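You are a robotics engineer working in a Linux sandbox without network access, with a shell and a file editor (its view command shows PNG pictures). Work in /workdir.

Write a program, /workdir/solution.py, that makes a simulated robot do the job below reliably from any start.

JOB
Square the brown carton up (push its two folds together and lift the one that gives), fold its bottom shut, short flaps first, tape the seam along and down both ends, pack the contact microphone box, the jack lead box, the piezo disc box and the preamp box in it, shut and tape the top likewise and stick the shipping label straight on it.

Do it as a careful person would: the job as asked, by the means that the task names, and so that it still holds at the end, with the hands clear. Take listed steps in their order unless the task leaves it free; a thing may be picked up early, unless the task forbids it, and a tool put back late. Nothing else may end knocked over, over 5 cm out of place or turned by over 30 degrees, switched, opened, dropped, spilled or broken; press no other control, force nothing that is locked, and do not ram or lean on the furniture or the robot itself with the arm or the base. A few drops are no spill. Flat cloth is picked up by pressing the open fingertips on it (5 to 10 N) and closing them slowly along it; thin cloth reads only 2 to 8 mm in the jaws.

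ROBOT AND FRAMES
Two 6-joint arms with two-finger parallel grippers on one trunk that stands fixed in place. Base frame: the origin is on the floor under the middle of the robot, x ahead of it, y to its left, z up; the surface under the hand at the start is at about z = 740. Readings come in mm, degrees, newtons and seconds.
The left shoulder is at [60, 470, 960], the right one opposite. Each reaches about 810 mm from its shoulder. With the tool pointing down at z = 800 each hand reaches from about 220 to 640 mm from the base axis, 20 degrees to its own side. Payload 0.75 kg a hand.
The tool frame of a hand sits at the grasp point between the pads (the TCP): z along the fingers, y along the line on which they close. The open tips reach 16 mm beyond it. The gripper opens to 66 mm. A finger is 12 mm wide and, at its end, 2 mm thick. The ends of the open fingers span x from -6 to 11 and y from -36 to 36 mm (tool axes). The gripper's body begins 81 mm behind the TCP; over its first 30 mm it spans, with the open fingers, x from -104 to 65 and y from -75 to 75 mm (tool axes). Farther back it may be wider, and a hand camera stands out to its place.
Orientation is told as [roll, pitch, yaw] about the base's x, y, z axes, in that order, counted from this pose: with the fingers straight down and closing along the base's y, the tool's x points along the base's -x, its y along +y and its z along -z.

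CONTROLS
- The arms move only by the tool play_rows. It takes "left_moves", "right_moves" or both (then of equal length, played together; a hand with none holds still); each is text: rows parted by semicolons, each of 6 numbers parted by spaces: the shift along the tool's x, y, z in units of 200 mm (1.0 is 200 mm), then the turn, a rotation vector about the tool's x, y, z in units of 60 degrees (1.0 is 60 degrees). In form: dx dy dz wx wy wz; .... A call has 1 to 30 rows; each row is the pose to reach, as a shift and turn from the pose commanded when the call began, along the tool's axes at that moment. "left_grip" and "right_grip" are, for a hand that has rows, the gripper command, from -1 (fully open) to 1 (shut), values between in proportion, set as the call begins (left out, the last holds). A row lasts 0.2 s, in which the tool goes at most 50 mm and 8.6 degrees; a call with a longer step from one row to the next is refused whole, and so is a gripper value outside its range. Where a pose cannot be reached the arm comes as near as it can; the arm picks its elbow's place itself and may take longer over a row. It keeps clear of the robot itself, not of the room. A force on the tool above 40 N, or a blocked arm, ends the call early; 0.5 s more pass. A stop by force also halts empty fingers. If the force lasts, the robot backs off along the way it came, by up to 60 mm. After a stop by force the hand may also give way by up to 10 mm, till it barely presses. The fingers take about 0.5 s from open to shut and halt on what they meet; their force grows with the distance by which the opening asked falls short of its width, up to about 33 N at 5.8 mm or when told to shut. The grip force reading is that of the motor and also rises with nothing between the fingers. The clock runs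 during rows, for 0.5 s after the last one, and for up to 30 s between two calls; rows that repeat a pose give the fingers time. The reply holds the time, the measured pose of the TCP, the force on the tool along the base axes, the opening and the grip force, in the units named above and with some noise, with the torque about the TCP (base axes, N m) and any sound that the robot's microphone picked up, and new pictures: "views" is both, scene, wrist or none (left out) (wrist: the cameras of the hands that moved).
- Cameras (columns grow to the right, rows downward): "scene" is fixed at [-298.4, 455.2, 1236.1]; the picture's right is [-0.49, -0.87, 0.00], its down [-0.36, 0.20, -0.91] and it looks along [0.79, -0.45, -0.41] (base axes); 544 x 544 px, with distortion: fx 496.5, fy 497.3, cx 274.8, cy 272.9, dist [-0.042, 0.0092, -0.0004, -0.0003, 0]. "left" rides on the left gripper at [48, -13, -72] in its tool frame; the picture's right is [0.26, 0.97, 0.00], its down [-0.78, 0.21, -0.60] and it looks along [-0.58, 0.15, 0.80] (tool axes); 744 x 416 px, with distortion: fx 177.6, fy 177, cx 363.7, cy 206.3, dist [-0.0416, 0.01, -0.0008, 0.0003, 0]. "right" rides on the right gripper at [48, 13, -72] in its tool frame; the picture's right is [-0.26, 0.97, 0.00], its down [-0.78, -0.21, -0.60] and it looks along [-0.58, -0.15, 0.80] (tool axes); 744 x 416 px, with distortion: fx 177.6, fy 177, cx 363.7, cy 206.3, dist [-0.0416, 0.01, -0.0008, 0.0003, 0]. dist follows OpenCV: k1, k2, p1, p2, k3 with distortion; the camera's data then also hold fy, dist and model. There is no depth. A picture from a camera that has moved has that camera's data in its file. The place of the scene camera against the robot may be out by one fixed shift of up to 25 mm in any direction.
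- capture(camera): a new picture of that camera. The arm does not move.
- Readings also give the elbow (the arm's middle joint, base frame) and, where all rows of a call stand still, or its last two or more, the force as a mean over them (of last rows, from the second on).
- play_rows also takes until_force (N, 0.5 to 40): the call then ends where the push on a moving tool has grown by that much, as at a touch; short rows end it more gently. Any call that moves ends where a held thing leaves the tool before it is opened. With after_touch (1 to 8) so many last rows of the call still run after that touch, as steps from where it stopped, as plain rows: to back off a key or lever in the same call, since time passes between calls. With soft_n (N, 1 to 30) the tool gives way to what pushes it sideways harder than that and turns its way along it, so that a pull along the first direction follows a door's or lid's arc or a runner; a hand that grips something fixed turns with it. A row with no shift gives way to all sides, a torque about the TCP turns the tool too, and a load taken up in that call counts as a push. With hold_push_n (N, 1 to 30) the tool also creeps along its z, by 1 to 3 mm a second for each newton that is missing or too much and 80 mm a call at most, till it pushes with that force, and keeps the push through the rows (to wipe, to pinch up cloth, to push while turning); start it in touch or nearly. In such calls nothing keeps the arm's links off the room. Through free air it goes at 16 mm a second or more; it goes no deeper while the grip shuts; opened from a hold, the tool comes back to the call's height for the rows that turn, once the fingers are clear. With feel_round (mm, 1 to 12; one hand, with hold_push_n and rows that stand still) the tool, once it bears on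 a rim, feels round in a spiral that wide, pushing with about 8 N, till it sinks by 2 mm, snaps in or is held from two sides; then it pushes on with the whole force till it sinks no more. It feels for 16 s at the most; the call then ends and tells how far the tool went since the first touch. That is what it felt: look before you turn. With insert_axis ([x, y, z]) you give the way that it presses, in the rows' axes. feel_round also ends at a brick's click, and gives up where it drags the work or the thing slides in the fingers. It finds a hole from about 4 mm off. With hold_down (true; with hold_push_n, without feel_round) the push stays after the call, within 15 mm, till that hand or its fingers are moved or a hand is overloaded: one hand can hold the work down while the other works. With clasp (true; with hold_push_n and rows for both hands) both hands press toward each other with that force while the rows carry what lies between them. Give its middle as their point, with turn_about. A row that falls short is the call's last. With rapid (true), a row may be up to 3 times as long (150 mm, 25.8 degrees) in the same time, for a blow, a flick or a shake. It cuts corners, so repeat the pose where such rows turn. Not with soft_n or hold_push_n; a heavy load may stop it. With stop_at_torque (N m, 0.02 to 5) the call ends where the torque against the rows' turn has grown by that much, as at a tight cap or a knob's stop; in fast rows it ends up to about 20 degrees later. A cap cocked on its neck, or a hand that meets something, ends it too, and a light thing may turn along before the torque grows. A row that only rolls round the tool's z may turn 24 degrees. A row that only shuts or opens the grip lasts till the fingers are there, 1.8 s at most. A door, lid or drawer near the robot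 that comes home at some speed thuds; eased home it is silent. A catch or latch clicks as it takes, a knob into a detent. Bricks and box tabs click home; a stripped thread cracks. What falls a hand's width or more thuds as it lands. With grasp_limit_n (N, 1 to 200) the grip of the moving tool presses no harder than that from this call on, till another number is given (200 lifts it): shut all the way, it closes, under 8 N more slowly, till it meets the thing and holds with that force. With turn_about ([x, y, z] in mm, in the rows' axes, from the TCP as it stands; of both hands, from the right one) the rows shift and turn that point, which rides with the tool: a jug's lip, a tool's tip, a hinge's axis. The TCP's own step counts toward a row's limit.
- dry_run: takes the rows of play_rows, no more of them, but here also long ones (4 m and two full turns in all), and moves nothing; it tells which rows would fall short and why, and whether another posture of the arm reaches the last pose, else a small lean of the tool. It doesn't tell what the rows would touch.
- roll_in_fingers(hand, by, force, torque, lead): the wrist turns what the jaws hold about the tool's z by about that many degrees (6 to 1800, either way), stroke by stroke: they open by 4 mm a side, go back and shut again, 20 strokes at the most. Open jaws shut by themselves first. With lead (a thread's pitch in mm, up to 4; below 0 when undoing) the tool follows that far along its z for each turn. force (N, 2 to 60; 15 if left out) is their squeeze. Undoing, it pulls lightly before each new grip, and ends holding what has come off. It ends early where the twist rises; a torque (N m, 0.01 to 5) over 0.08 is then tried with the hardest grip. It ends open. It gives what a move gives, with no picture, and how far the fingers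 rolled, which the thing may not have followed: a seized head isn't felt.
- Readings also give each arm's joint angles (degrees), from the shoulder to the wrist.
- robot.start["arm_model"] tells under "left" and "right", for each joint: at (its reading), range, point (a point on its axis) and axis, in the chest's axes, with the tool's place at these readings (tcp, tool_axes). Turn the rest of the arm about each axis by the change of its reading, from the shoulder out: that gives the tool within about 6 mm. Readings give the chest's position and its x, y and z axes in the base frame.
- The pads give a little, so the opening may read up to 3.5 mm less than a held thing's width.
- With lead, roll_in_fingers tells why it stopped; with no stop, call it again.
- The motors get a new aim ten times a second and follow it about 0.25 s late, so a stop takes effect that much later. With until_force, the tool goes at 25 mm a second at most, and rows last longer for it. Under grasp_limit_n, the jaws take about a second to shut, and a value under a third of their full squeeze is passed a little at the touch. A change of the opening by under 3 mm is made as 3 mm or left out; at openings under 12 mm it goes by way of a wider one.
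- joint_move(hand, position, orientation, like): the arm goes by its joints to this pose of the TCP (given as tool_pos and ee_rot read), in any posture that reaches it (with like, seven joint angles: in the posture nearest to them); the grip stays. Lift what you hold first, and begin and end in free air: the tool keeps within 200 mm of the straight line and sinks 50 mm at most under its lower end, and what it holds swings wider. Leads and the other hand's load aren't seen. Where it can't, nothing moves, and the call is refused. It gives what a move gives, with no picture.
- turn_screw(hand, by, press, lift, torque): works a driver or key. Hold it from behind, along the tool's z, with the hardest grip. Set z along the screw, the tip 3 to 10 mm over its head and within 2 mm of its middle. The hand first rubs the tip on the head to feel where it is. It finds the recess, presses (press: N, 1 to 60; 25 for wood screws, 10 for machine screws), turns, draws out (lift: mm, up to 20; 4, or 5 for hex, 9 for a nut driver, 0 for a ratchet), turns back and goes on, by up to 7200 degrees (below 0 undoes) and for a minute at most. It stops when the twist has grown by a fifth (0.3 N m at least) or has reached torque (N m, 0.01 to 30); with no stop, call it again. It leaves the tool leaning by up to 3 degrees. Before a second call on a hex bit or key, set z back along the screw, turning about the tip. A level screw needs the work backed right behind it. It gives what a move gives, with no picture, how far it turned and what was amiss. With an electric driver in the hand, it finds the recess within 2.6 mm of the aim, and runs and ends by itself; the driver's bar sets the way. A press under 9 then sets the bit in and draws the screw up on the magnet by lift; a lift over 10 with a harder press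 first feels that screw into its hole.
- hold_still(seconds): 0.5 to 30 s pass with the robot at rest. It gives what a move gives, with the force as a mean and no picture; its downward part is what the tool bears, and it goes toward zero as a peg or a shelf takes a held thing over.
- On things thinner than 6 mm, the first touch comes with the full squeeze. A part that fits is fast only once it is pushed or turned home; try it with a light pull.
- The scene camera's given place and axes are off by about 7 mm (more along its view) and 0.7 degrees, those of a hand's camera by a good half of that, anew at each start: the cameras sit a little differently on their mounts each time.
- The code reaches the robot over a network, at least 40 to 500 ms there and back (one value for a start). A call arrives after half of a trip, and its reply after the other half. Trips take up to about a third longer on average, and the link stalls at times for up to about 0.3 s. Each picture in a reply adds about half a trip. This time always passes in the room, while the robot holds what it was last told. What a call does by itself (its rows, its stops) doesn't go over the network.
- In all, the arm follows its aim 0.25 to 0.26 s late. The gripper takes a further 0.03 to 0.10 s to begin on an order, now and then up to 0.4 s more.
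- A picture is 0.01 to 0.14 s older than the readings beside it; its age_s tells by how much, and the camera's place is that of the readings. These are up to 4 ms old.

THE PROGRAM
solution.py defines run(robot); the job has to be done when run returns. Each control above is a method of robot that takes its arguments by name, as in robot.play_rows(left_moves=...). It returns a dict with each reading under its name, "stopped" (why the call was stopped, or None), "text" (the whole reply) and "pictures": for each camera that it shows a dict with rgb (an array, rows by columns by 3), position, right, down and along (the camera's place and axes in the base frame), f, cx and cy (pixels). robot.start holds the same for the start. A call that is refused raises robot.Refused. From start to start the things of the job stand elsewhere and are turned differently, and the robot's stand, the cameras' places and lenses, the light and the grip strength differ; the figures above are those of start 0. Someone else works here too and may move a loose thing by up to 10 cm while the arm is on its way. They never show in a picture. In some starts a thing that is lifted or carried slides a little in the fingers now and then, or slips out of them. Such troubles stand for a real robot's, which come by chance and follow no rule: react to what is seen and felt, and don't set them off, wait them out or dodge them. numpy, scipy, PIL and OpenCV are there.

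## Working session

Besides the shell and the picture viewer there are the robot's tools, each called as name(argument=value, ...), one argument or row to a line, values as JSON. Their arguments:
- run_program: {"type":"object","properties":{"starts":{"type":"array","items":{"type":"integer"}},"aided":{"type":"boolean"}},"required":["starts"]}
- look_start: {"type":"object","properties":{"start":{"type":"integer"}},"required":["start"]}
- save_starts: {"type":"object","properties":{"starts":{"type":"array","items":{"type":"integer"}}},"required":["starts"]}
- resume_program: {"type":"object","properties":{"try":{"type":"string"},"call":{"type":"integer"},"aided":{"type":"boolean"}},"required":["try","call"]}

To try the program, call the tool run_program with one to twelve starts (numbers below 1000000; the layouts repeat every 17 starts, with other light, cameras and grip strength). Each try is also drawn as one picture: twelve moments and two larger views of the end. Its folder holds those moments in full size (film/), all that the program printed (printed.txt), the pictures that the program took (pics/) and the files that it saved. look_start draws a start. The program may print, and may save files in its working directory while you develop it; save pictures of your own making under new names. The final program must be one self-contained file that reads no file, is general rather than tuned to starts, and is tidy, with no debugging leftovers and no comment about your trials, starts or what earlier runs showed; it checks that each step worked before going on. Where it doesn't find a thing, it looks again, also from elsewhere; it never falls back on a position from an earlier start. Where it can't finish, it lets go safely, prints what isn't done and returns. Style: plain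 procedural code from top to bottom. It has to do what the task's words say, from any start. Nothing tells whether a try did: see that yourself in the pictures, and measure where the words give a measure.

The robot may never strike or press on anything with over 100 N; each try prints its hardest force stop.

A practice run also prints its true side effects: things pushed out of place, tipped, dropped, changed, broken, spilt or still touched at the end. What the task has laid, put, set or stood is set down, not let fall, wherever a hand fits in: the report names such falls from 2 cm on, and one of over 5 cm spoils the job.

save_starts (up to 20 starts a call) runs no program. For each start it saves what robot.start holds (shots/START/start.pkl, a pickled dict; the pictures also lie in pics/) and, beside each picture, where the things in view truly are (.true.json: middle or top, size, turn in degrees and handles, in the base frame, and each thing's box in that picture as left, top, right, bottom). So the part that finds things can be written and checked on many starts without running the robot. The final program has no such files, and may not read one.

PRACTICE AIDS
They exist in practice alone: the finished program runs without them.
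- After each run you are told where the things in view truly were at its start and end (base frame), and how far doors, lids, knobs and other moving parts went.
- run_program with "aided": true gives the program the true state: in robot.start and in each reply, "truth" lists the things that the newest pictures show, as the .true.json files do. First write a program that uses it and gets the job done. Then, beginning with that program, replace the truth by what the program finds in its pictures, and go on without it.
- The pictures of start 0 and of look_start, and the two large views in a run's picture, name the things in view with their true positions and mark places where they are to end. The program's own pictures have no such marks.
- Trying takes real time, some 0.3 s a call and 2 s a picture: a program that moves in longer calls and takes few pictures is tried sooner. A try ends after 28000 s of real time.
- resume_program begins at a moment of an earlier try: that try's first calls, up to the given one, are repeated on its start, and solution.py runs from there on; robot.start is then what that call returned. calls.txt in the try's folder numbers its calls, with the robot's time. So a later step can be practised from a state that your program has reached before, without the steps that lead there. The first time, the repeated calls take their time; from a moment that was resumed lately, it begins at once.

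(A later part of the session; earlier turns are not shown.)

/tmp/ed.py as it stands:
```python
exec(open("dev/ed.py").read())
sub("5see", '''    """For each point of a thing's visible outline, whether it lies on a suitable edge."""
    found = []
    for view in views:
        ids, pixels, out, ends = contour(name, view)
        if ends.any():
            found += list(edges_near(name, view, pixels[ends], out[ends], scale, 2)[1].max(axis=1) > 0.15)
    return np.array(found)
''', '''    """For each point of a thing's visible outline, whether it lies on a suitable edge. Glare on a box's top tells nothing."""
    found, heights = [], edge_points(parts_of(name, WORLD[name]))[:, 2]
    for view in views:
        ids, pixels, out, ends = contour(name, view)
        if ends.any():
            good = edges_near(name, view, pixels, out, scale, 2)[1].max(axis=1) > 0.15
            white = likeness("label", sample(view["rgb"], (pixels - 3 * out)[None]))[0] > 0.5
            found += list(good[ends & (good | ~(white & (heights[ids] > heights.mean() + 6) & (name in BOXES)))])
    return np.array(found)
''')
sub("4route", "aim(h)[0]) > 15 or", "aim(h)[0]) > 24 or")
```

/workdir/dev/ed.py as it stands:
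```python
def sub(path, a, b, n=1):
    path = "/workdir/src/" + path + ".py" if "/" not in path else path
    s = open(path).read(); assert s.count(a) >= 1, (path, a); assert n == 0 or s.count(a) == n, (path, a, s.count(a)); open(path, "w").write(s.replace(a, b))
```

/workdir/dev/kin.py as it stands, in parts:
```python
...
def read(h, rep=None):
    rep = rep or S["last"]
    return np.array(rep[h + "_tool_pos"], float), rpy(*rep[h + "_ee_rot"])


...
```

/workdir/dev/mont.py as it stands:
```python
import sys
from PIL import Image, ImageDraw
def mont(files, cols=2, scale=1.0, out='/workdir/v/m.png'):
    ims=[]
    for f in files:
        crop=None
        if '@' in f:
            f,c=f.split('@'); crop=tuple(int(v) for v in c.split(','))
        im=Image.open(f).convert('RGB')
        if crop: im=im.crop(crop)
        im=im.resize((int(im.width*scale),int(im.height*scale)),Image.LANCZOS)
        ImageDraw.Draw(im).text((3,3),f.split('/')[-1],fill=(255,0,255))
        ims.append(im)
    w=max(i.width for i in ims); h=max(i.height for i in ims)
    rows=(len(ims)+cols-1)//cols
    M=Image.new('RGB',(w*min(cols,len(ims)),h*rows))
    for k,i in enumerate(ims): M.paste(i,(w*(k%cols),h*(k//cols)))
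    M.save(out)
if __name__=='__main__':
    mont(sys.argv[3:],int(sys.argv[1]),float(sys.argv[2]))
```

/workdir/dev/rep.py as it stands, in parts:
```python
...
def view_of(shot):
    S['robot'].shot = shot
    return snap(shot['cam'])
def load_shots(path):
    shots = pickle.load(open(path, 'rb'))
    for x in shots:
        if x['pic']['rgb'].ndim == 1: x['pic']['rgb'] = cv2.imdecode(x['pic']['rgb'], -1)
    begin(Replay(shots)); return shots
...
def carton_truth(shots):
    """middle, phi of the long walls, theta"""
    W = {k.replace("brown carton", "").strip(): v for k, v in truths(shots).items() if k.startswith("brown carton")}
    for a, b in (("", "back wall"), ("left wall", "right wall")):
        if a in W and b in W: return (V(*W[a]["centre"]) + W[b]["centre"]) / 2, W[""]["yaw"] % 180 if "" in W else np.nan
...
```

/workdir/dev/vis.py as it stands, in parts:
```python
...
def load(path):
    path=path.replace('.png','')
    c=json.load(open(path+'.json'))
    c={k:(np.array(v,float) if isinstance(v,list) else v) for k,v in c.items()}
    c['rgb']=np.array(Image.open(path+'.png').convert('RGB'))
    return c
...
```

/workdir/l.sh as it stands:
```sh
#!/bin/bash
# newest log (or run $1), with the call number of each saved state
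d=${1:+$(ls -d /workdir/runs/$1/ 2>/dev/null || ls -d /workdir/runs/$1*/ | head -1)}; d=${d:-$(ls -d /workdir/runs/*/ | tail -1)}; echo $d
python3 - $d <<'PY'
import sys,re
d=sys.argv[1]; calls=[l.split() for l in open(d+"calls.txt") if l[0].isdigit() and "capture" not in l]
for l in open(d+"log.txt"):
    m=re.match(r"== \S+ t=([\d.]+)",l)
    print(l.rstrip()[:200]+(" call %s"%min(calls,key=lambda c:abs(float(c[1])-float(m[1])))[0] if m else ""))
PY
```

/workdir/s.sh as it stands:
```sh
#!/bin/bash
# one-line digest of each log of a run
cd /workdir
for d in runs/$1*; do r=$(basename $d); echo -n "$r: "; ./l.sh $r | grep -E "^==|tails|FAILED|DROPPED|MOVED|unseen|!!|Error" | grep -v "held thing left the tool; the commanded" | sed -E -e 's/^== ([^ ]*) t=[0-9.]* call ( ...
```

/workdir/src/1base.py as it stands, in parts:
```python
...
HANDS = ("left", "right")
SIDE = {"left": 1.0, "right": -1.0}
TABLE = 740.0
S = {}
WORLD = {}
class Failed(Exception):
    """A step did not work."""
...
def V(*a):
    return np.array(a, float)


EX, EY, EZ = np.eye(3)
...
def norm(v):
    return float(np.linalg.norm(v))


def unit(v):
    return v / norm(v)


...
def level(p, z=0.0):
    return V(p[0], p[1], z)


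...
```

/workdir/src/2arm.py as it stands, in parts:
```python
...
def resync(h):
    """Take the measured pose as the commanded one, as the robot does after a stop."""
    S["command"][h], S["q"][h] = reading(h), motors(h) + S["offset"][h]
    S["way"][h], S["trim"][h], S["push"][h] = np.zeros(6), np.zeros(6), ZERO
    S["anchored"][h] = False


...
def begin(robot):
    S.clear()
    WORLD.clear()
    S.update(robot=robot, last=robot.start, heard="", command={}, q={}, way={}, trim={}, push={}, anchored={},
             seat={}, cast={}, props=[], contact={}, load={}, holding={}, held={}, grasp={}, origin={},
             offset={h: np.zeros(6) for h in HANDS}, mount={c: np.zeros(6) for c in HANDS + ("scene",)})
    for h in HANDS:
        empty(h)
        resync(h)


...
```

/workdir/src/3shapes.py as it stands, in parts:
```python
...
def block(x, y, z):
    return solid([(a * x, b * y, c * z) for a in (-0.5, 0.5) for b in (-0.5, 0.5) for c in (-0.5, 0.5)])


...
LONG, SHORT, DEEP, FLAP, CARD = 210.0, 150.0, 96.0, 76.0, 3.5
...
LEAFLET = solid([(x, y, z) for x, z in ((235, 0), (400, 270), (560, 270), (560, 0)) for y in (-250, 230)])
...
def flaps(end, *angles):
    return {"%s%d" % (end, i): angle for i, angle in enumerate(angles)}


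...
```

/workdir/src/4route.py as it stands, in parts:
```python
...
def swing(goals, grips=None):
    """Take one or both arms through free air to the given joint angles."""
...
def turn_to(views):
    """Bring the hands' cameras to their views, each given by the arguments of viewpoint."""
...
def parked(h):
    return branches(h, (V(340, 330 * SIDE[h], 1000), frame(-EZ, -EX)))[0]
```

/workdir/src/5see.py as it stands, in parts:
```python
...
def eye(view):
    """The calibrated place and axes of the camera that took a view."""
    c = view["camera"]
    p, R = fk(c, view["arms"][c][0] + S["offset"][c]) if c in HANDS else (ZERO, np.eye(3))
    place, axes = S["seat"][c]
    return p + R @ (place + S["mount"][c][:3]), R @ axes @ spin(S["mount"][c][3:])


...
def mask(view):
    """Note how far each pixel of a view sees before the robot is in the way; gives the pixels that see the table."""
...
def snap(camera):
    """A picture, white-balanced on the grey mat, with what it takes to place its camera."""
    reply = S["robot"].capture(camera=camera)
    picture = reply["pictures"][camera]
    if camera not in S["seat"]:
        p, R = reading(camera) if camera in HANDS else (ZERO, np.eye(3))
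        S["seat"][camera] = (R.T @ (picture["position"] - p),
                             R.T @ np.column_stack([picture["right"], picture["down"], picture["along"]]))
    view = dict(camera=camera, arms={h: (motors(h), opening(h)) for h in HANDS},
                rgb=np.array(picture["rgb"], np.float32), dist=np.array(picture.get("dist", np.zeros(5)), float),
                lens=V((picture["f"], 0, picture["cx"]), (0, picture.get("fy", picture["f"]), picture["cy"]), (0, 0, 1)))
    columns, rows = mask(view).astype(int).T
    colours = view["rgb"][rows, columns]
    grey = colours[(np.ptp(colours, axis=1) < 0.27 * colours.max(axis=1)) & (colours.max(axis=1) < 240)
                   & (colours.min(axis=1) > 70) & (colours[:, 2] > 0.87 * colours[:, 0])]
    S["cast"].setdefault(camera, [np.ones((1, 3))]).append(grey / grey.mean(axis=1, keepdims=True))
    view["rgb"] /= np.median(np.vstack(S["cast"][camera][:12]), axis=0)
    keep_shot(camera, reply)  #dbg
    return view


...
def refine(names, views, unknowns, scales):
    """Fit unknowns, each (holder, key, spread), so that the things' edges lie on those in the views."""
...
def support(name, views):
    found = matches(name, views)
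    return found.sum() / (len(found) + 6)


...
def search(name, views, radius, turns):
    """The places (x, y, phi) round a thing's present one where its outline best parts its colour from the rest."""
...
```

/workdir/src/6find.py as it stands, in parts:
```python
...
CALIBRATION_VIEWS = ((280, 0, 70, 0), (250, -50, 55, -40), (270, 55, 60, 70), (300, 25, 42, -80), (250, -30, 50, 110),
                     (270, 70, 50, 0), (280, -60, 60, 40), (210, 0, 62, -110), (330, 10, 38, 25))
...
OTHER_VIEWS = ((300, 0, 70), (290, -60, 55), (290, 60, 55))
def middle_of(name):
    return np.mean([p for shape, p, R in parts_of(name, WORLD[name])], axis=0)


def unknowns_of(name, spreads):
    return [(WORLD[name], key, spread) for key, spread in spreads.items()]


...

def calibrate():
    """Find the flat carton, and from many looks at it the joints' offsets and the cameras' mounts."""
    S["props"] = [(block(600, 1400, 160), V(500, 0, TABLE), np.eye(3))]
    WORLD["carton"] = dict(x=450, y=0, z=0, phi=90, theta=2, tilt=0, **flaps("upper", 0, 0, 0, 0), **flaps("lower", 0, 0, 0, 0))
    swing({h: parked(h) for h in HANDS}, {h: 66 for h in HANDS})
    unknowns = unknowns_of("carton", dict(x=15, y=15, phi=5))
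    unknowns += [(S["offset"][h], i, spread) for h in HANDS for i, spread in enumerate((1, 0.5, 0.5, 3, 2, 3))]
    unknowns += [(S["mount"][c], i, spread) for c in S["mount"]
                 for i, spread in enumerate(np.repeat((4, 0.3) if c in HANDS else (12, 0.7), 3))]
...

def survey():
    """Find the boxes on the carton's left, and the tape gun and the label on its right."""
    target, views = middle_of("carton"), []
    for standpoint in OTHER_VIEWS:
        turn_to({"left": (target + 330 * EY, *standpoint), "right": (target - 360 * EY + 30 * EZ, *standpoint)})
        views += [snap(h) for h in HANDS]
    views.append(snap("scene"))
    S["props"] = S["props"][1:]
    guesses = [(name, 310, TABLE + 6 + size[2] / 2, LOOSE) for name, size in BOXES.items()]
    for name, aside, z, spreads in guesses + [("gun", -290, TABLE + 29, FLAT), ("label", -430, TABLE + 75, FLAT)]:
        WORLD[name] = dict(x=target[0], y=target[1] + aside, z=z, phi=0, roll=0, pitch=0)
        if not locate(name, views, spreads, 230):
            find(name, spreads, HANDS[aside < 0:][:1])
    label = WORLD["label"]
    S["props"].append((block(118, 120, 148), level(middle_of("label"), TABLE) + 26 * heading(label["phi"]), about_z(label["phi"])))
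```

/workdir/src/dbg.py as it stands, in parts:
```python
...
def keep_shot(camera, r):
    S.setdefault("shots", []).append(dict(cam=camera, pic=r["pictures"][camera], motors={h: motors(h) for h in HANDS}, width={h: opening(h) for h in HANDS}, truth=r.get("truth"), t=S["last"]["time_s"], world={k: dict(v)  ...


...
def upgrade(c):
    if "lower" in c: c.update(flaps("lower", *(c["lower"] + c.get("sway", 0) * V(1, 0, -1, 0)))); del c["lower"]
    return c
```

```bash
cd /workdir
./s.sh 099 330; echo; cut -c1-150 runs/099_start41/log.txt; cut -c1-150 runs/099_start42/log.txt; ls runs/099_start41 runs/099_start42
```

```text
099_start29: s0:1 s1:47 spread:60 s2:80 s3:98 s4:118 shut:152 gun:168 taped:249 tails 1 0.69 tails -1 0.42 s5:267 flipped:286 s6:306 con:337 jac:367 pie:398 pre:429 s7:433 s8:468 shut+:500 gun+:514 taped+:594 tails 1 0.45 tails -1 0.37 s9:610 label:640 

099_start34: s0:1 s1:48 spread:63 s2:83 s3:99 s4:116 shut:153 gun:168 taped:251 tails 1 0.76 tails -1 0.24 s5:268 flipped:287 s6:308 con:335 jac:359 pie:384 pre:409 s7:413 s8:430 shut+:463 gun+:478 taped+:562 tails 1 0.52 tails -1 0.22 s9:579 label:604 

099_start35: s0:1 s1:47 spread:59 s2:78 s3:93 s4:110 shut:149 gun:165 taped:246 tails 1 0.77 tails -1 0.09 s5:266 flipped:284 s6:303 con:330 jac:355 pie:380 pre:404 s7:408 s8:462 shut+:495 gun+:509 taped+:591 tails 1 0.48 tails -1 0.12 s9:608 label:633 

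099_start36: s0:1 s1:47 spread:64 s2:84 s3:100 s4:120 shut:160 gun:173 taped:253 tails 1 0.84 tails -1 0.07 s5:271 flipped:290 s6:311 con:350 jac:378 pie:403 pre:427 s7:431 s8:464 shut+:497 gun+:511 taped+:590 tails 1 0.57 tails -1 0.14 s9:608 label:638 

099_start37: s0:1 s1:45 spread:59 s2:79 s3:95 s4:114 shut:152 gun:166 taped:253 tails 1 0.72 tails -1 0.46 s5:273 flipped:291 s6:311 con:341 jac:369 pie:403 pre:432 s7:436 s8:475 shut+:509 gun+:525 taped+:607 tails 1 0.44 tails -1 0.37 s9:623 label:653 

099_start40: s0:1 s1:47 spread:65 s2:88 s3:105 s4:126 shut:163 gun:176 taped:269 DROPPED gun !! 515.7 stopped in row 5 (right hand): the force on the tool passed its limit at 46 N (the readings are from  !! 537.6 stopped in row 5 (right hand): the force on the tool passed its limit at 42 N (the readings are from  !! 559.8 stopped in row 5 (r

099_start41: s0:1 FAILED in finding the things: the carton is not to be seen 

099_start42: s0:1 FAILED in finding the things: the cameras do not agree on the carton 

099_start44: s0:1 s1:44 spread:56 s2:75 s3:90 s4:125 shut:158 gun:173 taped:256 tails 1 0.75 tails -1 0.34 s5:273 flipped:291 s6:311 con:343 jac:369 pie:403 pre:429 s7:433 s8:483 shut+:521 gun+:537 taped+:615 tails 1 0.45 tails -1 0.29 s9:632 !! 1246.9 right hand out of reach, approached as far as the arm can: row 3 (row 3: the arm can't tak

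099_start45: s0:1 s1:45 spread:58 s2:78 s3:93 s4:128 shut:158 DROPPED gun !! 410.9 stopped in row 2 (right hand): the force on the tool passed its limit at 40 N (the readings are from  gun:190 FAILED the tape gun is held up taped:242 DROPPED gun gun+:261 taped+:358 tails 1 0.80 tails -1 0.45 s5:376 flipped:392 unseen: support 0.48 of 183 uns

099_start46: s0:1 s1:47 spread:65 s2:85 s3:100 s4:120 shut:156 gun:171 taped:265 shut+:288 gun+:299 !! 622.5 stopped in row 4 (right hand): the force on the tool passed its limit at 40 N (the readings are from  FAILED the tape gun is held up taped+:375 shut++:396 gun++:410 taped++:499 tails 1 0.74 tails -1 0.06 s5:516 flipped:533 s6:554 con:

099_start50: s0:1 s1:47 spread:61 s2:80 s3:97 s4:115 shut:144 gun:161 taped:240 tails 1 0.66 tails -1 0.40 s5:257 flipped:276 s6:296 con:330 jac:357 pie:383 pre:418 s7:422 s8:459 shut+:491 gun+:507 taped+:590 tails 1 0.54 tails -1 0.33 s9:606 label:636 


== s0 t=0.0
  see#1 carton 0.39* [432,-86,0] phi 91 th 2 0/0/0/0 || [475,-40,746] yaw -90 tilt 0 th 2 b 0/0/0/-0 t ?/?/?/?
  see#4 carton 0.50* [476,-36,0] phi 92 th 2 0/0/0/0 || [475,-40,746] yaw -90 tilt 0 th 2 b 0/0/0/-0 t 0/0/0/?
  see#7 carton 0.49* [476,-37,0] phi 93 th 2 0/0/0/0 || [475,-40,746] yaw -90 tilt 0 th 2 b 0/0/0/-0 t 0/0/0/?
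  see#10 carton 0.42* [476,-36,0] phi 93 th 2 0/0/0/0 || [475,-40,746] yaw -90 tilt 0 th 2 b 0/0/0/-0 t 0/0/0/-0
FAILED in finding the things: the carton is not to be seen
== s0 t=0.0
  see#1 carton 0.56* [468,-116,0] phi 91 th 2 0/0/0/0 || [425,10,746] yaw -90 tilt 0 th 2 b 0/0/0/? t ?/0/?/?
  see#20 carton 0.62* [467,-123,0] phi 92 th 2 0/0/0/0 || [425,10,746] phi 90 th 2 b ?/0/0/? t 0/0/0/?
  see#39 carton 0.62* [467,-123,0] phi 92 th 2 0/0/0/0 || [425,10,746] phi 90 th 2 b ?/0/0/? t 0/0/0/?
FAILED in finding the things: the cameras do not agree on the carton
runs/099_start41:
calls.txt
film
film.png
log.txt
pics
printed.txt
see_001_car.jpg
see_004_car.jpg
see_007_car.jpg
see_010_car.jpg
shots.pkl
solution.py
state_s0.pkl

runs/099_start42:
calls.txt
film
film.png
log.txt
pics
printed.txt
see_001_car.jpg
see_020_car.jpg
see_039_car.jpg
shots.pkl
solution.py
state_s0.pkl
```

```bash
cd /workdir && python3 dev/mont.py 1 0.8 runs/099_start41/see_004_car.jpg runs/099_start42/see_020_car.jpg; cat dev/rep.py
```

```text
"""Replay saved shots through snap()."""
import glob, sys, os
os.chdir('/workdir')
for f in sorted(glob.glob('src/[1-9]*.py')) + ['src/dbg.py']: exec(compile(open(f).read(), f, 'exec'))
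np.set_printoptions(precision=1, suppress=True, linewidth=200)
def to_rpy(R): return Rotation.from_matrix(R @ DOWNWARD).as_euler("xyz", degrees=True)
def reply_of(shot):
    r = dict(time_s=shot.get('t', 0), pictures={shot['cam']: shot['pic']}, truth=shot['truth'])
    for h in HANDS:
        p, R = fk(h, shot['motors'][h])
        r.update({h + "_tool_pos": p, h + "_ee_rot": to_rpy(R), h + "_joint angles": np.insert(shot['motors'][h], 2, 0), h + "_grip_width": shot['width'][h]})
    return r
class Replay:
    def __init__(s, shots): s.start = reply_of(shots[0])
    def capture(s, camera):
        S['last'] = reply_of(s.shot); return dict(pictures=S['last']['pictures'], truth=s.shot['truth'])
def view_of(shot):
    S['robot'].shot = shot
    return snap(shot['cam'])
def load_shots(path):
    shots = pickle.load(open(path, 'rb'))
    for x in shots:
        if x['pic']['rgb'].ndim == 1: x['pic']['rgb'] = cv2.imdecode(x['pic']['rgb'], -1)
    begin(Replay(shots)); return shots
def truths(shots):
    return {t['name']: t for s in shots for t in s['truth'] or []}
def calib(shots, views):
    c = WORLD["carton"] = dict(x=450, y=-20, z=0, phi=90, theta=2, tilt=0, lower=0, upper0=0, upper1=0, upper2=0, upper3=0)
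    c['x'], c['y'], c['phi'] = search("carton", views[:1], 200, range(-20, 21, 10))[0]
    unk = [(c,'x',15),(c,'y',15),(c,'phi',5)]
    refine(["carton"], views[:1], unk, (3,2,1))
    unk += [(S['offset'][h], i, sp) for h in HANDS for i, sp in enumerate((1,.5,.5,3,2,3))] + [(S['mount'][h], i, sp) for h in HANDS for i, sp in enumerate((4,4,4,.3,.3,.3))] + [(S['mount']['scene'], i, sp) for i, sp in enumerate((12,12,12,.7,.7,.7))]
    refine(["carton"], views[:1]+views[3:], unk, (6,4,3,2))
    for v in views: mask(v)
    refine(["carton"], views[:1]+views[3:], unk, (1,1,1))
    return unk
def crop(view, name, half=70, zoom=3):
    im = overlay(view, [name], zoom); u = project(view, edge_points(parts_of(name, WORLD[name]))).mean(0)
    return cv2.getRectSubPix(im, (2*half*zoom, 2*half*zoom), tuple(float(v) for v in u*zoom))

def load_run(run):
    shots = load_shots("runs/%s/shots.pkl" % run)
    state, world = pickle.load(open(max(glob.glob("runs/%s/state_*.pkl" % run), key=os.path.getmtime), "rb"))
    for k in ("offset", "mount", "seat", "cast", "props"): S[k] = state[k]
    return shots
def set_world(shot):
    WORLD.clear(); WORLD.update({k: dict(v) for k, v in shot["world"].items()}); upgrade(WORLD["carton"])
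def carton_truth(shots):
    """middle, phi of the long walls, theta"""
    W = {k.replace("brown carton", "").strip(): v for k, v in truths(shots).items() if k.startswith("brown carton")}
    for a, b in (("", "back wall"), ("left wall", "right wall")):
        if a in W and b in W: return (V(*W[a]["centre"]) + W[b]["centre"]) / 2, W[""]["yaw"] % 180 if "" in W else np.nan
report = lambda *a: None
```

View /workdir/v/m.png

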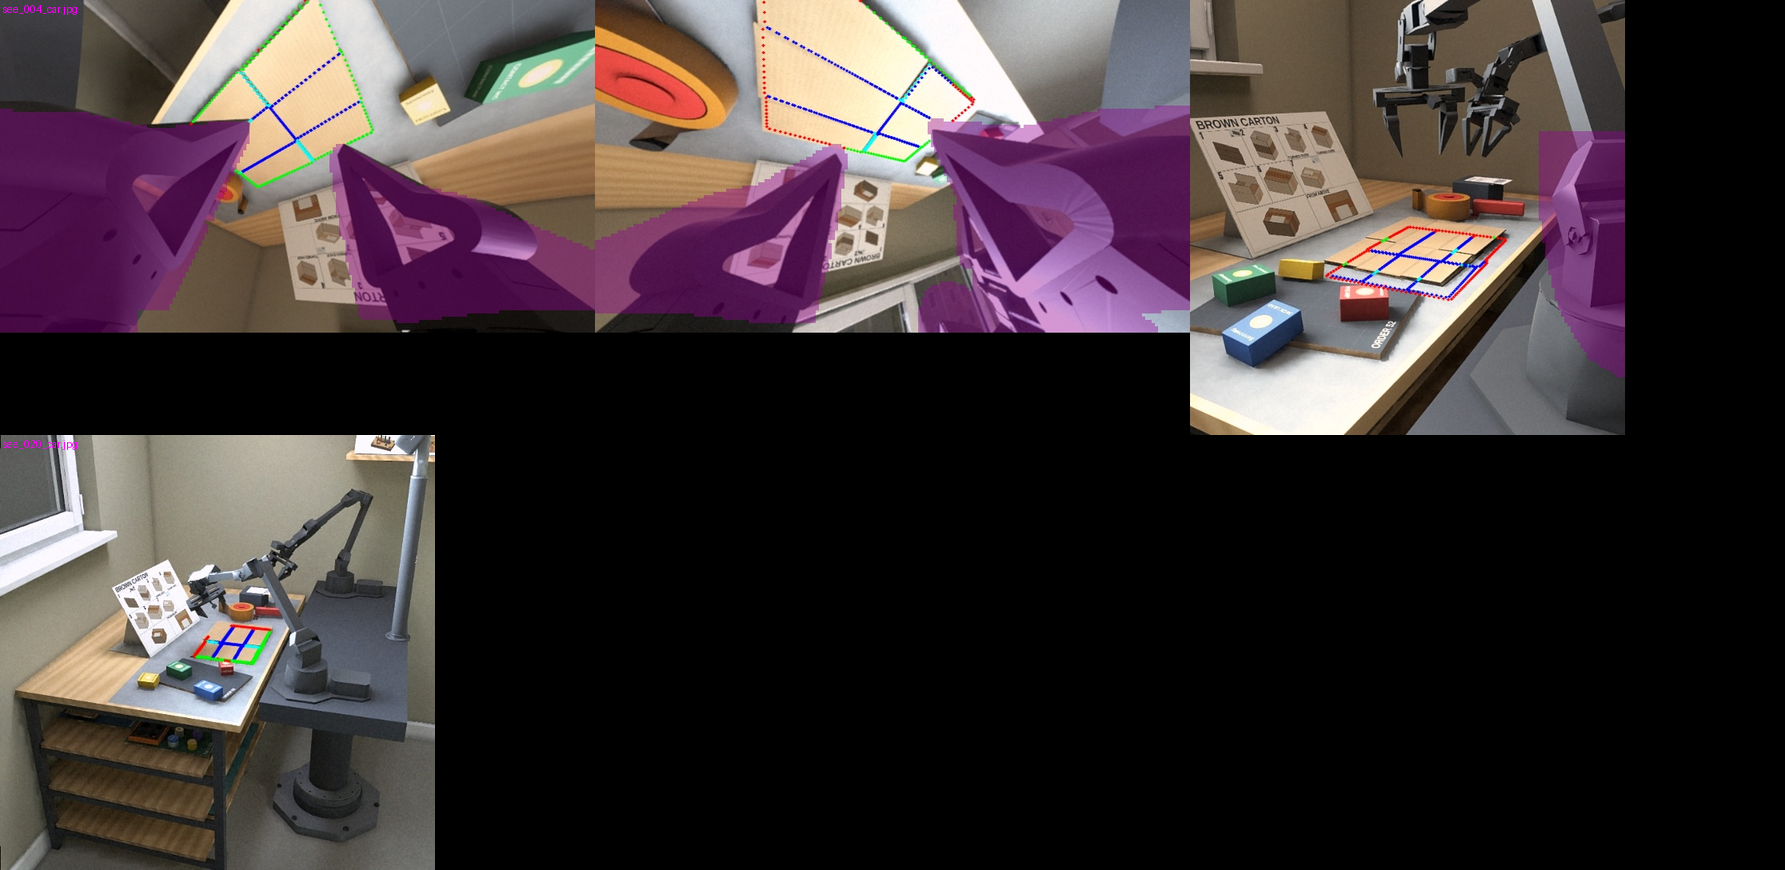

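```bash
cd /workdir && python3 - <<'E'
s = open("src/6find.py").read()
i, j = s.index("def calibrate():"), s.index("def survey():")
s = s[:i] + '''def mount_unknowns(camera):
    spreads = np.repeat((4, 0.3) if camera in HANDS else (12, 0.7), 3)
    return [(S["mount"][camera], i, spread) for i, spread in enumerate(spreads)]


def fit_arms(views):
    """Fit the joints' offsets and the hand cameras' mounts to many views of the flat carton. Tells whether the views then agree."""
    unknowns = unknowns_of("carton", dict(x=15, y=15, phi=5))
    for h in HANDS:
        S["offset"][h][:] = S["mount"][h][:] = 0
        unknowns += [(S["offset"][h], i, spread) for i, spread in enumerate((1, 0.5, 0.5, 3, 2, 3))] + mount_unknowns(h)
    for scales in ((6, 4, 3, 2), (1, 1, 1)):
        refine(["carton"], views, unknowns, scales)
        for view in views:
            mask(view)
    log("  arms %s" % np.sort([support("carton", [view]) for view in views])[:5].round(2))  #dbg
    return np.percentile([support("carton", [view]) for view in views], 15) > 0.6


def fit_scene(view):
    """Shift and turn the scene camera till it shows the flat carton where that lies. Tells whether it does."""
    mount, fits = S["mount"]["scene"], []
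    mount[:] = 0
    p, R = eye(view)
    way = middle_of("carton") - p
    for x, y, phi in search("carton", [view], 260, [0]):
        seen = unit(V(x, y, TABLE + CARD) - p)
        mount[:] = np.r_[way - norm(way) * seen, np.degrees(R.T @ np.cross(seen, unit(way)))] / 2
        refine(["carton"], [view], mount_unknowns("scene"), (4, 3, 2, 1, 1))
        fits.append((support("carton", [view]), list(mount)))
    share, mount[:] = max(fits)
    log("  scene %.2f %s" % (share, mount.round(1)))  #dbg
    return share > 0.55


def calibrate():
    """Find the flat carton, and calibrate the arms and the cameras on it."""
    S["props"] = [(block(600, 1400, 160), V(500, 0, TABLE), np.eye(3))]
    c = WORLD["carton"] = dict(x=450, y=0, z=0, phi=90, theta=2, tilt=0, **flaps("upper", 0, 0, 0, 0), **flaps("lower", 0, 0, 0, 0))
    swing({h: parked(h) for h in HANDS}, {h: 66 for h in HANDS})
    scene = snap("scene")
    for standpoint in OTHER_VIEWS:
        turn_to({h: (middle_of("carton") + 30 * SIDE[h] * EY, *standpoint) for h in HANDS})
        views = [snap(h) for h in HANDS]
        c["x"], c["y"], c["phi"] = search("carton", views, 250, range(-20, 21, 10))[0]
        target = middle_of("carton")
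        S["props"][1:] = [(LEAFLET, level(target, TABLE), np.eye(3))]
        for i in range(len(CALIBRATION_VIEWS)):
            turn_to({h: (target + 70 * SIDE[h] * EY, *CALIBRATION_VIEWS[i - 3 * (h == "left")]) for h in HANDS[::(-1) ** i]})
            views += [snap(h) for h in HANDS]
        agree = fit_arms(views)
        for h in HANDS:
            resync(h)
        if agree:
            break
    else:
        raise Failed("the cameras do not agree on the carton")
    S["props"][1:] = [(LEAFLET, level(middle_of("carton"), TABLE), np.eye(3))]
    S["blind"] = [] if fit_scene(scene) else ["scene"]


''' + s[j:]
open("src/6find.py", "w").write(s)
exec(open("dev/ed.py").read())
sub("2arm", '''seat={}, cast={}, props=[],''', '''seat={}, cast={}, blind=[], props=[],''')
sub("5see", '''    keep_shot(camera, reply)  #dbg
''', '''    view["free"] *= camera not in S["blind"]
    keep_shot(camera, reply)  #dbg
''')
sub("dbg", '''    upgrade(WORLD["carton"])
    if "origin"''', '''    upgrade(WORLD["carton"]); S.setdefault("blind", [])
    if "origin"''')
E
cat > dev/c1.py <<'E'
import sys
exec(open("/workdir/dev/rep.py").read())
log = lambda s: print(s, end="")
def one(run):
    shots = load_shots("runs/%s/shots.pkl" % run)[:19]
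    S["props"] = []
    c = WORLD["carton"] = dict(x=450, y=0, z=0, phi=90, theta=2, tilt=0, **flaps("upper", 0, 0, 0, 0), **flaps("lower", 0, 0, 0, 0))
    views = [view_of(s) for s in shots]
    hands = [v for v in views if v["camera"] != "scene"]
    true = carton_truth(shots)[0]
    c["x"], c["y"], c["phi"] = search("carton", hands[:2], 250, range(-20, 21, 10))[0]
    print(run, "first", (V(c["x"], c["y"]) - true[:2]).round(), c["phi"], end="")
    ok = fit_arms(hands); print(" err", (V(c["x"], c["y"]) - true[:2]).round(), end="")
    fit_scene(views[0]); print()
one(sys.argv[1])
E
ls -d runs/099* runs/092* | xargs -n1 basename | xargs -P 4 -n1 python3 dev/c1.py | sort; nproc
```

```text
092_start14 first [14. 13.] 90.0  arms [0.8 0.9 0.9 0.9 0.9] err [ 0. -4.]  scene 0.94 [ 10.9 -14.  -10.7  -0.7   0.1   0.5]
092_start15 first [  2. -10.] 90.0  arms [0.8 0.9 0.9 0.9 0.9] err [1. 4.]  scene 0.82 [  7.5  -6.5 -12.6  -0.2  -0.4  -0.6]
092_start17 first [2. 1.] 90.0  arms [0.9 0.9 0.9 0.9 0.9] err [-3. -3.]  scene 0.95 [-3.9 16.6 -4.1 -0.1  0.5 -0.3]
092_start24 first [-2. -5.] 90.0  arms [0.9 0.9 0.9 0.9 0.9] err [-0. -0.]  scene 0.95 [-4.4 -5.  -7.7 -0.4  0.1 -0.2]
092_start27 first [  2. -12.] 90.0  arms [0.8 0.8 0.9 0.9 0.9] err [-0. -2.]  scene 0.97 [ 10.9  -1.4 -22.1  -0.    0.2   0.6]
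092_start28 first [-9. -1.] 90.0  arms [0.8 0.9 0.9 0.9 0.9] err [4. 2.]  scene 0.97 [ 10.8  17.7 -12.9   0.1   0.1   0.2]
092_start29 first [14.  6.] 90.0  arms [0.9 0.9 0.9 0.9 0.9] err [ 1. -5.]  scene 0.90 [ 8.1 -4.8  0.9  0.   0.1  0.4]
092_start33 first [-2.  6.] 90.0  arms [0.7 0.7 0.7 0.7 0.8] err [4. 1.]  scene 0.93 [-1.2  1.7 -6.3 -0.5  0.1 -0. ]
092_start9 first [-9.  1.] 90.0  arms [0.9 0.9 0.9 0.9 0.9] err [1. 1.]  scene 0.95 [  0.4 -11.  -11.5  -0.1   0.1  -0.6]
099_start29 first [14. 17.] 90.0  arms [0.9 0.9 0.9 0.9 0.9] err [-0. -4.]  scene 0.90 [ 6.6 -4.5 -0.3  0.   0.1  0.3]
099_start34 first [-9.  1.] 90.0  arms [0.9 0.9 0.9 0.9 0.9] err [-0. -1.]  scene 0.78 [  9.9  -0.6 -10.4  -0.2   0.4  -0.2]
099_start35 first [9. 6.] 90.0  arms [0.9 0.9 0.9 0.9 0.9] err [-5. -4.]  scene 0.96 [ -6.2 -21.9 -13.4   0.3   0.7  -0. ]
099_start36 first [10.  1.] 90.0  arms [0.8 0.9 0.9 0.9 0.9] err [-2. -8.]  scene 0.97 [-1.2 -6.7  0.5 -0.2  0.9  0.3]
099_start37 first [-9.  1.] 90.0  arms [0.9 0.9 0.9 0.9 0.9] err [-2. -3.]  scene 0.70 [ 10.1  -8.4 -12.2   0.    0.5   0.7]
099_start40 first [3. 1.] 90.0  arms [0.7 0.8 0.8 0.9 0.9] err [-2. -1.]  scene 0.97 [  7.2 -11.8 -16.3  -0.4   0.6   0.3]
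099_start41 first [-2. -5.] 90.0  arms [0.8 0.9 0.9 0.9 0.9] err [-1.  5.]  scene 0.95 [ -9.8  -1.9 -15.8  -0.5  -0.1   0. ]
099_start42 first [ -9. -10.] 90.0  arms [0.8 0.9 0.9 0.9 0.9] err [2. 3.]  scene 0.94 [ 10.8   0.4 -24.9  -1.    0.3   0.7]
099_start44 first [ 2. -1.] 90.0  arms [0.8 0.8 0.9 0.9 0.9] err [ 0. -0.]  scene 0.96 [  9.8 -11.4  -2.5   0.1   0.4  -0.2]
099_start45 first [ -9. -12.] 90.0  arms [0.9 0.9 0.9 0.9 0.9] err [4. 2.]  scene 0.92 [ 4.  -6.9  5.2 -0.4 -0.1  0.7]
099_start46 first [3. 6.] 90.0  arms [0.8 0.9 0.9 0.9 0.9] err [ 2. -3.]  scene 0.95 [ 12.8 -16.6  -6.2   0.1   0.5   0.2]
099_start50 first [-2. -5.] 90.0  arms [0.9 0.9 0.9 0.9 0.9] err [3. 0.]  scene 0.84 [-5.2  3.7 -5.9 -0.  -0.1 -0.1]
2
```

save_starts(
  starts=[100,101,102,103,104,105,106,107,108,109,110,111,112,113,114,115,116,117,118,119],
)

```text
shots/100: start.pkl, pics/000_scene.true.json, pics/000_right.true.json, pics/000_left.true.json
shots/101: start.pkl, pics/000_scene.true.json, pics/000_right.true.json, pics/000_left.true.json
shots/102: start.pkl, pics/000_scene.true.json, pics/000_right.true.json, pics/000_left.true.json
shots/103: start.pkl, pics/000_scene.true.json, pics/000_right.true.json, pics/000_left.true.json
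shots/104: start.pkl, pics/000_scene.true.json, pics/000_right.true.json, pics/000_left.true.json
shots/105: start.pkl, pics/000_scene.true.json, pics/000_right.true.json, pics/000_left.true.json
shots/106: start.pkl, pics/000_scene.true.json, pics/000_right.true.json, pics/000_left.true.json
shots/107: start.pkl, pics/000_scene.true.json, pics/000_right.true.json, pics/000_left.true.json
shots/108: start.pkl, pics/000_scene.true.json, pics/000_right.true.json, pics/000_left.true.json
shots/109: start.pkl, pics/000_scene.true.json, pics/000_right.true.json, pics/000_left.true.json
shots/110: start.pkl, pics/000_scene.true.json, pics/000_right.true.json, pics/000_left.true.json
shots/111: start.pkl, pics/000_scene.true.json, pics/000_right.true.json, pics/000_left.true.json
shots/112: start.pkl, pics/000_scene.true.json, pics/000_right.true.json, pics/000_left.true.json
shots/113: start.pkl, pics/000_scene.true.json, pics/000_right.true.json, pics/000_left.true.json
shots/114: start.pkl, pics/000_scene.true.json, pics/000_right.true.json, pics/000_left.true.json
shots/115: start.pkl, pics/000_scene.true.json, pics/000_right.true.json, pics/000_left.true.json
shots/116: start.pkl, pics/000_scene.true.json, pics/000_right.true.json, pics/000_left.true.json
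shots/117: start.pkl, pics/000_scene.true.json, pics/000_right.true.json, pics/000_left.true.json
shots/118: start.pkl, pics/000_scene.true.json, pics/000_right.true.json, pics/000_left.true.json
shots/119: start.pkl, pics/000_scene.true.json, pics/000_right.true.json, pics/000_left.true.json
```

```bash
cd /workdir && cat > dev/c2.py <<'E'
import sys
exec(open("/workdir/dev/rep.py").read())
out = []
log = lambda s: out.append(s.split()[1])
class R0:
    def __init__(s, st): s.start = st
    def capture(s, camera): return dict(pictures=s.start["pictures"])
for n in list(range(17)) + list(range(100, 120)):
    st = pickle.load(open("shots/%d/start.pkl" % n, "rb"))
    T = [t for f in glob.glob("shots/%d/pics/*.true.json" % n) for t in (lambda d: d["things"] if isinstance(d, dict) and "things" in d else d)(json.load(open(f)))]
    p = next(t["centre"] for t in T if t["name"] == "brown carton")
    begin(R0(st))
    WORLD["carton"] = dict(x=p[0], y=p[1] - 75, z=0, phi=90, theta=2, tilt=0, **flaps("upper", 0, 0, 0, 0), **flaps("lower", 0, 0, 0, 0))
    v = snap("scene"); fit_scene(v)
    print(n, out[-1], "d%.0f" % norm(eye(v)[0] - p), end=" | ")
E
python3 dev/c2.py
```

```text
0 0.96 d957 | 1 0.95 d1360 | Traceback (most recent call last):
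  File "/workdir/dev/c2.py", line 11, in <module>
    p = next(t["centre"] for t in T if t["name"] == "brown carton")
StopIteration
```

```bash
cd /workdir && ./l.sh 099_start40 | awk '/^== taped/{p=1} p' | cut -c1-170 | head -40; ./l.sh 099_start40 | awk '/^== gun/{p=1} /^== taped/{p=0} p' | tail -12 | cut -c1-150
```

```text
== taped t=479.1 call 269
   !! 495.9 stopped in row 2 (right hand): the held thing left the tool; the commanded pose is now the measured one
  DROPPED gun
  see#73 gun 0.91* [392,-348,768] phi 28
tilt 0 1 slack 11
  see#75 gun 0.83 [392,-347,769] phi 29 tilt 0 || err [-1, 1, 0] yaw -0 tilt 0
   !! 515.7 stopped in row 5 (right hand): the force on the tool passed its limit at 46 N (the readings are from after the stop); the commande
gun t=515.7 | r [404,-336,820] off [0,0,0] F [-2,2,4] w 53.3
  see#77 gun 0.91 [392,-348,768] phi 29
tilt 0 1 slack 13
  see#79 gun 0.81 [392,-347,769] phi 29 tilt 0 || err [-1, 1, 0] yaw -0 tilt 0
   !! 537.6 stopped in row 5 (right hand): the force on the tool passed its limit at 42 N (the readings are from after the stop); the commande
gun t=537.6 | r [404,-338,823] off [0,0,0] F [1,1,0] w 54.0
  see#81 gun 0.91 [392,-348,769] phi 29
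tilt 0 1 slack 13
  see#83 gun 0.81 [392,-347,769] phi 29 tilt 0 || err [-1, 1, 0] yaw -0 tilt 0
   !! 559.8 stopped in row 5 (right hand): the force on the tool passed its limit at 44 N (the readings are from after the stop); the commande
gun t=559.8 | r [402,-337,821] off [0,0,0] F [-2,1,4] w 53.6
  see#85 gun 0.90 [392,-348,769] phi 29
tilt 0 1 slack 13
  see#87 gun 0.81 [392,-347,769] phi 29 tilt 0 || err [-1, 1, 0] yaw -0 tilt 0
   !! 582.1 stopped in row 5 (right hand): the force on the tool passed its limit at 42 N (the readings are from after the stop); the commande
gun t=582.1 | r [402,-338,821] off [0,0,0] F [-4,1,5] w 53.3
  see#89 gun 0.91 [392,-348,769] phi 29
tilt 0 1 slack 13
  see#91 gun 0.81 [392,-348,769] phi 29 tilt 0 || err [-1, 0, 0] yaw -0 tilt 0
   !! 604.6 stopped in row 5 (right hand): the force on the tool passed its limit at 41 N (the readings are from after the stop); the commande
gun t=604.6 | r [403,-338,822] off [0,0,0] F [-4,0,4] w 53.3
  see#93 gun 0.92 [393,-348,769] phi 29
tilt 0 1 slack 13
  see#95 gun 0.82 [392,-348,769] phi 29 tilt 0 || err [-1, 0, 0] yaw -0 tilt 0
   !! 628.8 stopped in row 5 (right hand): the force on the tool passed its limit at 42 N (the readings are from after the stop); the commande
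gun t=628.8 | r [405,-336,820] off [0,0,0] F [-4,2,6] w 53.3
FAILED in shutting and taping the bottom: the tape gun does not stay in the hand
   118  -3  48 read [119,3,-19] F [-9,-12,-6] w 21.8 true [125,2,-15] lean 47 tip -0 c [2,7] L[0,2,-4]
   122  -8  53 read [115,3,-22] F [-9,-12,-6] w 21.8 true [122,2,-20] lean 53 tip 0 c [2,7] L[0,2,-4]
  see#71 carton 0.91 [391,-28,866] phi 144 th 92 90/92/90/92 || [390,-28,863] yaw -36 tilt 90 phi 144 th 92 b 90/90/90/90 t 11/?/?/?
   120 -12  57 read [104,5,-24] F [-8,-15,-5] w 22.9 true [120,6,-32] lean 53 tip -0 c [1,12] L[0,0,-2] r
   120 -22  57 read [104,10,-29] F [18,18,-3] w 22.9 true [121,9,-38] lean 52 tip -1 c [1,12] L[0,0,-2]
   120 -32  57 read [102,8,-29] F [17,16,-4] w 22.9 true [120,9,-38] lean 52 tip -1 c [1,12] L[1,-1,-2]
   120 -41  57 read [101,2,-41] F [3,1,-7] w 22.9 true [122,3,-52] lean 51 tip -0 c [1,12] L[1,-1,-2] r
   120 -50  57 read [101,2,-47] F [11,7,-3] w 22.9 true [121,2,-59] lean 51 tip -0 c [1,12] L[1,-1,-2]
   120 -50  46 read [111,-5,-54] F [12,15,-4] w 22.9 true [132,-5,-62] lean 40 tip 0 c [1,12] L[1,0,-1]
   122 -50  36 read [109,-9,-60] F [10,14,-3] w 22.9 true [129,-8,-64] lean 32 tip 0 c [1,12] L[1,0,-1]
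   150 -40  32 read [161,-5,-42] F [-9,-12,-8] w 22.9 true [183,-5,-43] lean 25 tip -0 c [1,12] L[1,0,-2]
   150  39  15 read [155,-4,33] F [2,5,-7] w 22.9 true [178,-4,38] lean 9 tip 1 c [1,12] L[1,0,-1] snap
```

```bash
cd /workdir && sed -i 's/p = next(t\["centre"\] for t in T if t\["name"\] == "brown carton")/p = next((t["centre"] for t in T if t["name"] == "brown carton"), None)\n    if p is None: continue/' dev/c2.py && python3 dev/c2.py; echo; ./l.sh 099_start40 | grep -E "grasp|gun t=|see.* gun" | head -9 | cut -c1-150; sed -n 268,285p runs/099_start40/calls.txt | tr '\n' ';'; ls runs/099_start40/pics | sed -n 70,80p;  cat dev/mont.py | head -20
```

```text
0 0.96 d957 | 1 0.95 d1360 | 3 0.96 d934 | 4 0.96 d1279 | 5 0.92 d937 | 6 0.84 d1101 | 7 0.96 d1299 | 8 0.96 d953 | 9 0.95 d950 | 10 0.94 d983 | 11 0.96 d893 | 12 0.96 d972 | 13 0.92 d909 | 14 0.96 d915 | 15 0.85 d893 | 16 0.96 d1078 | 100 0.88 d1288 | 101 0.95 d903 | 102 0.94 d955 | 103 0.96 d1111 | 104 0.96 d1050 | 105 0.80 d943 | 106 0.94 d941 | 107 0.90 d1289 | 108 0.93 d938 | 109 0.94 d1081 | 110 0.97 d937 | 111 0.87 d915 | 114 0.93 d972 | 115 0.88 d842 | 116 0.95 d1281 | 117 0.96 d1256 | 118 0.95 d1268 | 119 0.96 d961 | 
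  see#26 gun 0.91 [392,-273,769] phi 9 tilt 0 || err [0, 0, 0] yaw -0 tilt 0
  see#56 gun 0.92 [392,-274,768] phi 9
  see#58 gun 0.90 [392,-273,769] phi 9 tilt 0 || err [-1, 0, 0] yaw -0 tilt 0
gun t=355.0 | r [395,-274,762] off [0,-1,1] F [0,-1,5] w 21.8
  see#60 gun 0.72* [-3,1,0] phi 0 tilt 20 || err [-1, 1, 0] yaw -8 tilt 19
== gun t=359.3 call 176
  see#63 gun 0.76* [4,-0,0] phi -0 tilt 101 || err [-1, -1, -1] yaw 60 tilt 101
cant 0 grasp [ 5.5 -0.9 -7. ] [129.1  32.5 132.5]
  see#65 gun 0.79* [0,-0,0] phi 0 tilt 94 || err [-1, -1, 0] yaw 44 tilt 94
268 475.5 s capture;269 479.1 s play_rows;270 479.3 s capture;271 485.7 s play_rows;272 491.9 s play_rows;273 494.4 s play_rows;274 495.9 s play_rows;275 497.2 s play_rows;276 498.1 s joint_move;277 504.7 s play_rows;278 504.9 s capture;279 505.2 s capture;280 509.6 s play_rows;281 513.5 s play_rows;282 513.7 s capture;283 514.0 s capture;284 515.7 s play_rows;285 517.0 s play_rows;090_scene.png
097_right.json
097_right.png
098_scene.json
098_scene.png
112_left.json
112_left.png
113_right.json
113_right.png
114_scene.json
114_scene.png
import sys
from PIL import Image, ImageDraw
def mont(files, cols=2, scale=1.0, out='/workdir/v/m.png'):
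    ims=[]
    for f in files:
        crop=None
        if '@' in f:
            f,c=f.split('@'); crop=tuple(int(v) for v in c.split(','))
        im=Image.open(f).convert('RGB')
        if crop: im=im.crop(crop)
        im=im.resize((int(im.width*scale),int(im.height*scale)),Image.LANCZOS)
        ImageDraw.Draw(im).text((3,3),f.split('/')[-1],fill=(255,0,255))
        ims.append(im)
    w=max(i.width for i in ims); h=max(i.height for i in ims)
    rows=(len(ims)+cols-1)//cols
    M=Image.new('RGB',(w*min(cols,len(ims)),h*rows))
    for k,i in enumerate(ims): M.paste(i,(w*(k%cols),h*(k//cols)))
    M.save(out)
if __name__=='__main__':
    mont(sys.argv[3:],int(sys.argv[1]),float(sys.argv[2]))
```

```bash
cd /workdir && ls runs/099_start40/pics | grep png | awk -F_ '$1>=240 && $1<=284' | tr '\n' ' '; ls runs/099_start40/film; P=runs/099_start40/pics; python3 dev/mont.py 2 0.8 $P/278_right.png $P/282_right.png $P/279_scene.png@100,100,444,400 $P/283_scene.png@100,100,444,400
```

```text
240_scene.png 242_scene.png 244_scene.png 246_scene.png 248_scene.png 250_scene.png 252_scene.png 253_right.png 254_scene.png 256_scene.png 258_scene.png 266_scene.png 268_scene.png 270_scene.png 272_scene.png 273_scene.png 275_scene.png 277_scene.png 279_scene.png 281_scene.png 282_scene.png 284_scene.png 00_0s.png
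01_111s.png
02_315s.png
03_396s.png
04_417s.png
05_446s.png
06_461s.png
07_470s.png
08_514s.png
09_558s.png
10_616s.png
11_642s.pngTraceback (most recent call last):
  File "/workdir/dev/mont.py", line 20, in <module>
    mont(sys.argv[3:],int(sys.argv[1]),float(sys.argv[2]))
    ~~~~^^^^^^^^^^^^^^^^^^^^^^^^^^^^^^^^^^^^^^^^^^^^^^^^^^
  File "/workdir/dev/mont.py", line 9, in mont
    im=Image.open(f).convert('RGB')
       ~~~~~~~~~~^^^
    fp = builtins.open(filename, "rb")
FileNotFoundError: [Errno 2] No such file or directory: 'runs/099_start40/pics/278_right.png'
```

View /workdir/v/m.png

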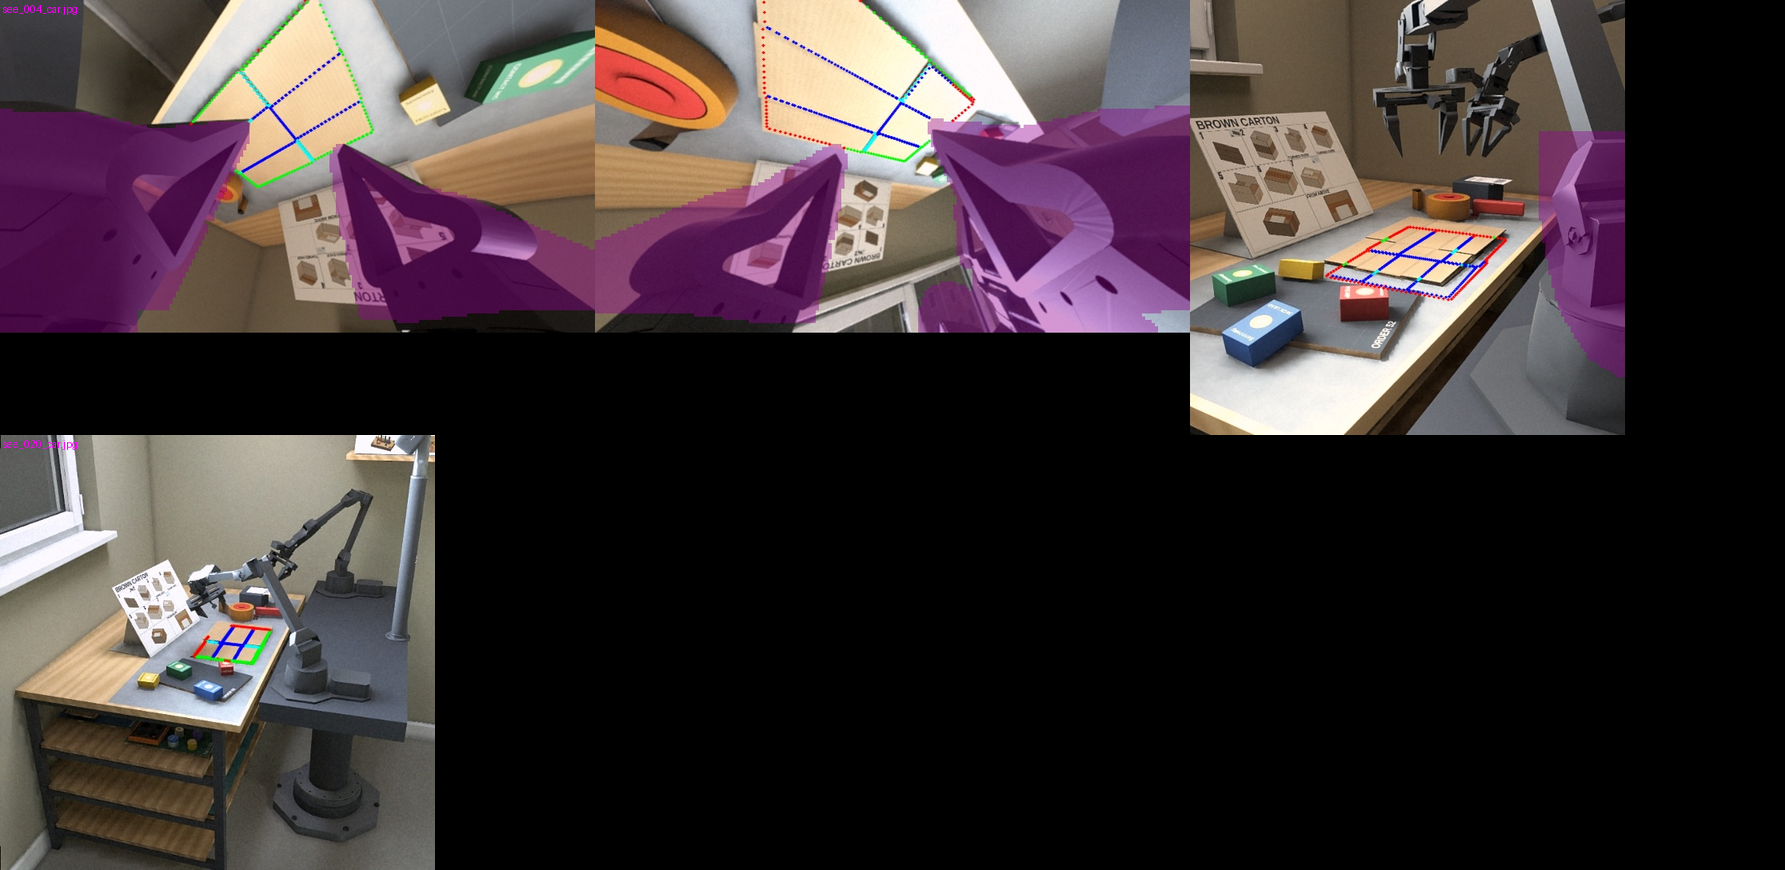

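```bash
cd /workdir && ls runs/099_start40/pics | grep right.png | tail -13 | tr '\n' ' '; P=runs/099_start40/pics; A=($(ls $P/*right.png | tail -12)); python3 dev/mont.py 3 0.62 ${A[0]} ${A[1]} runs/099_start40/film/08_514s.png; python3 -c "
from PIL import Image; print(Image.open('runs/099_start40/film/08_514s.png').size)"
```

```text
253_right.png 309_right.png 313_right.png 321_right.png 325_right.png 333_right.png 337_right.png 345_right.png 349_right.png 357_right.png 361_right.png 369_right.png 375_right.png (640, 400)
```

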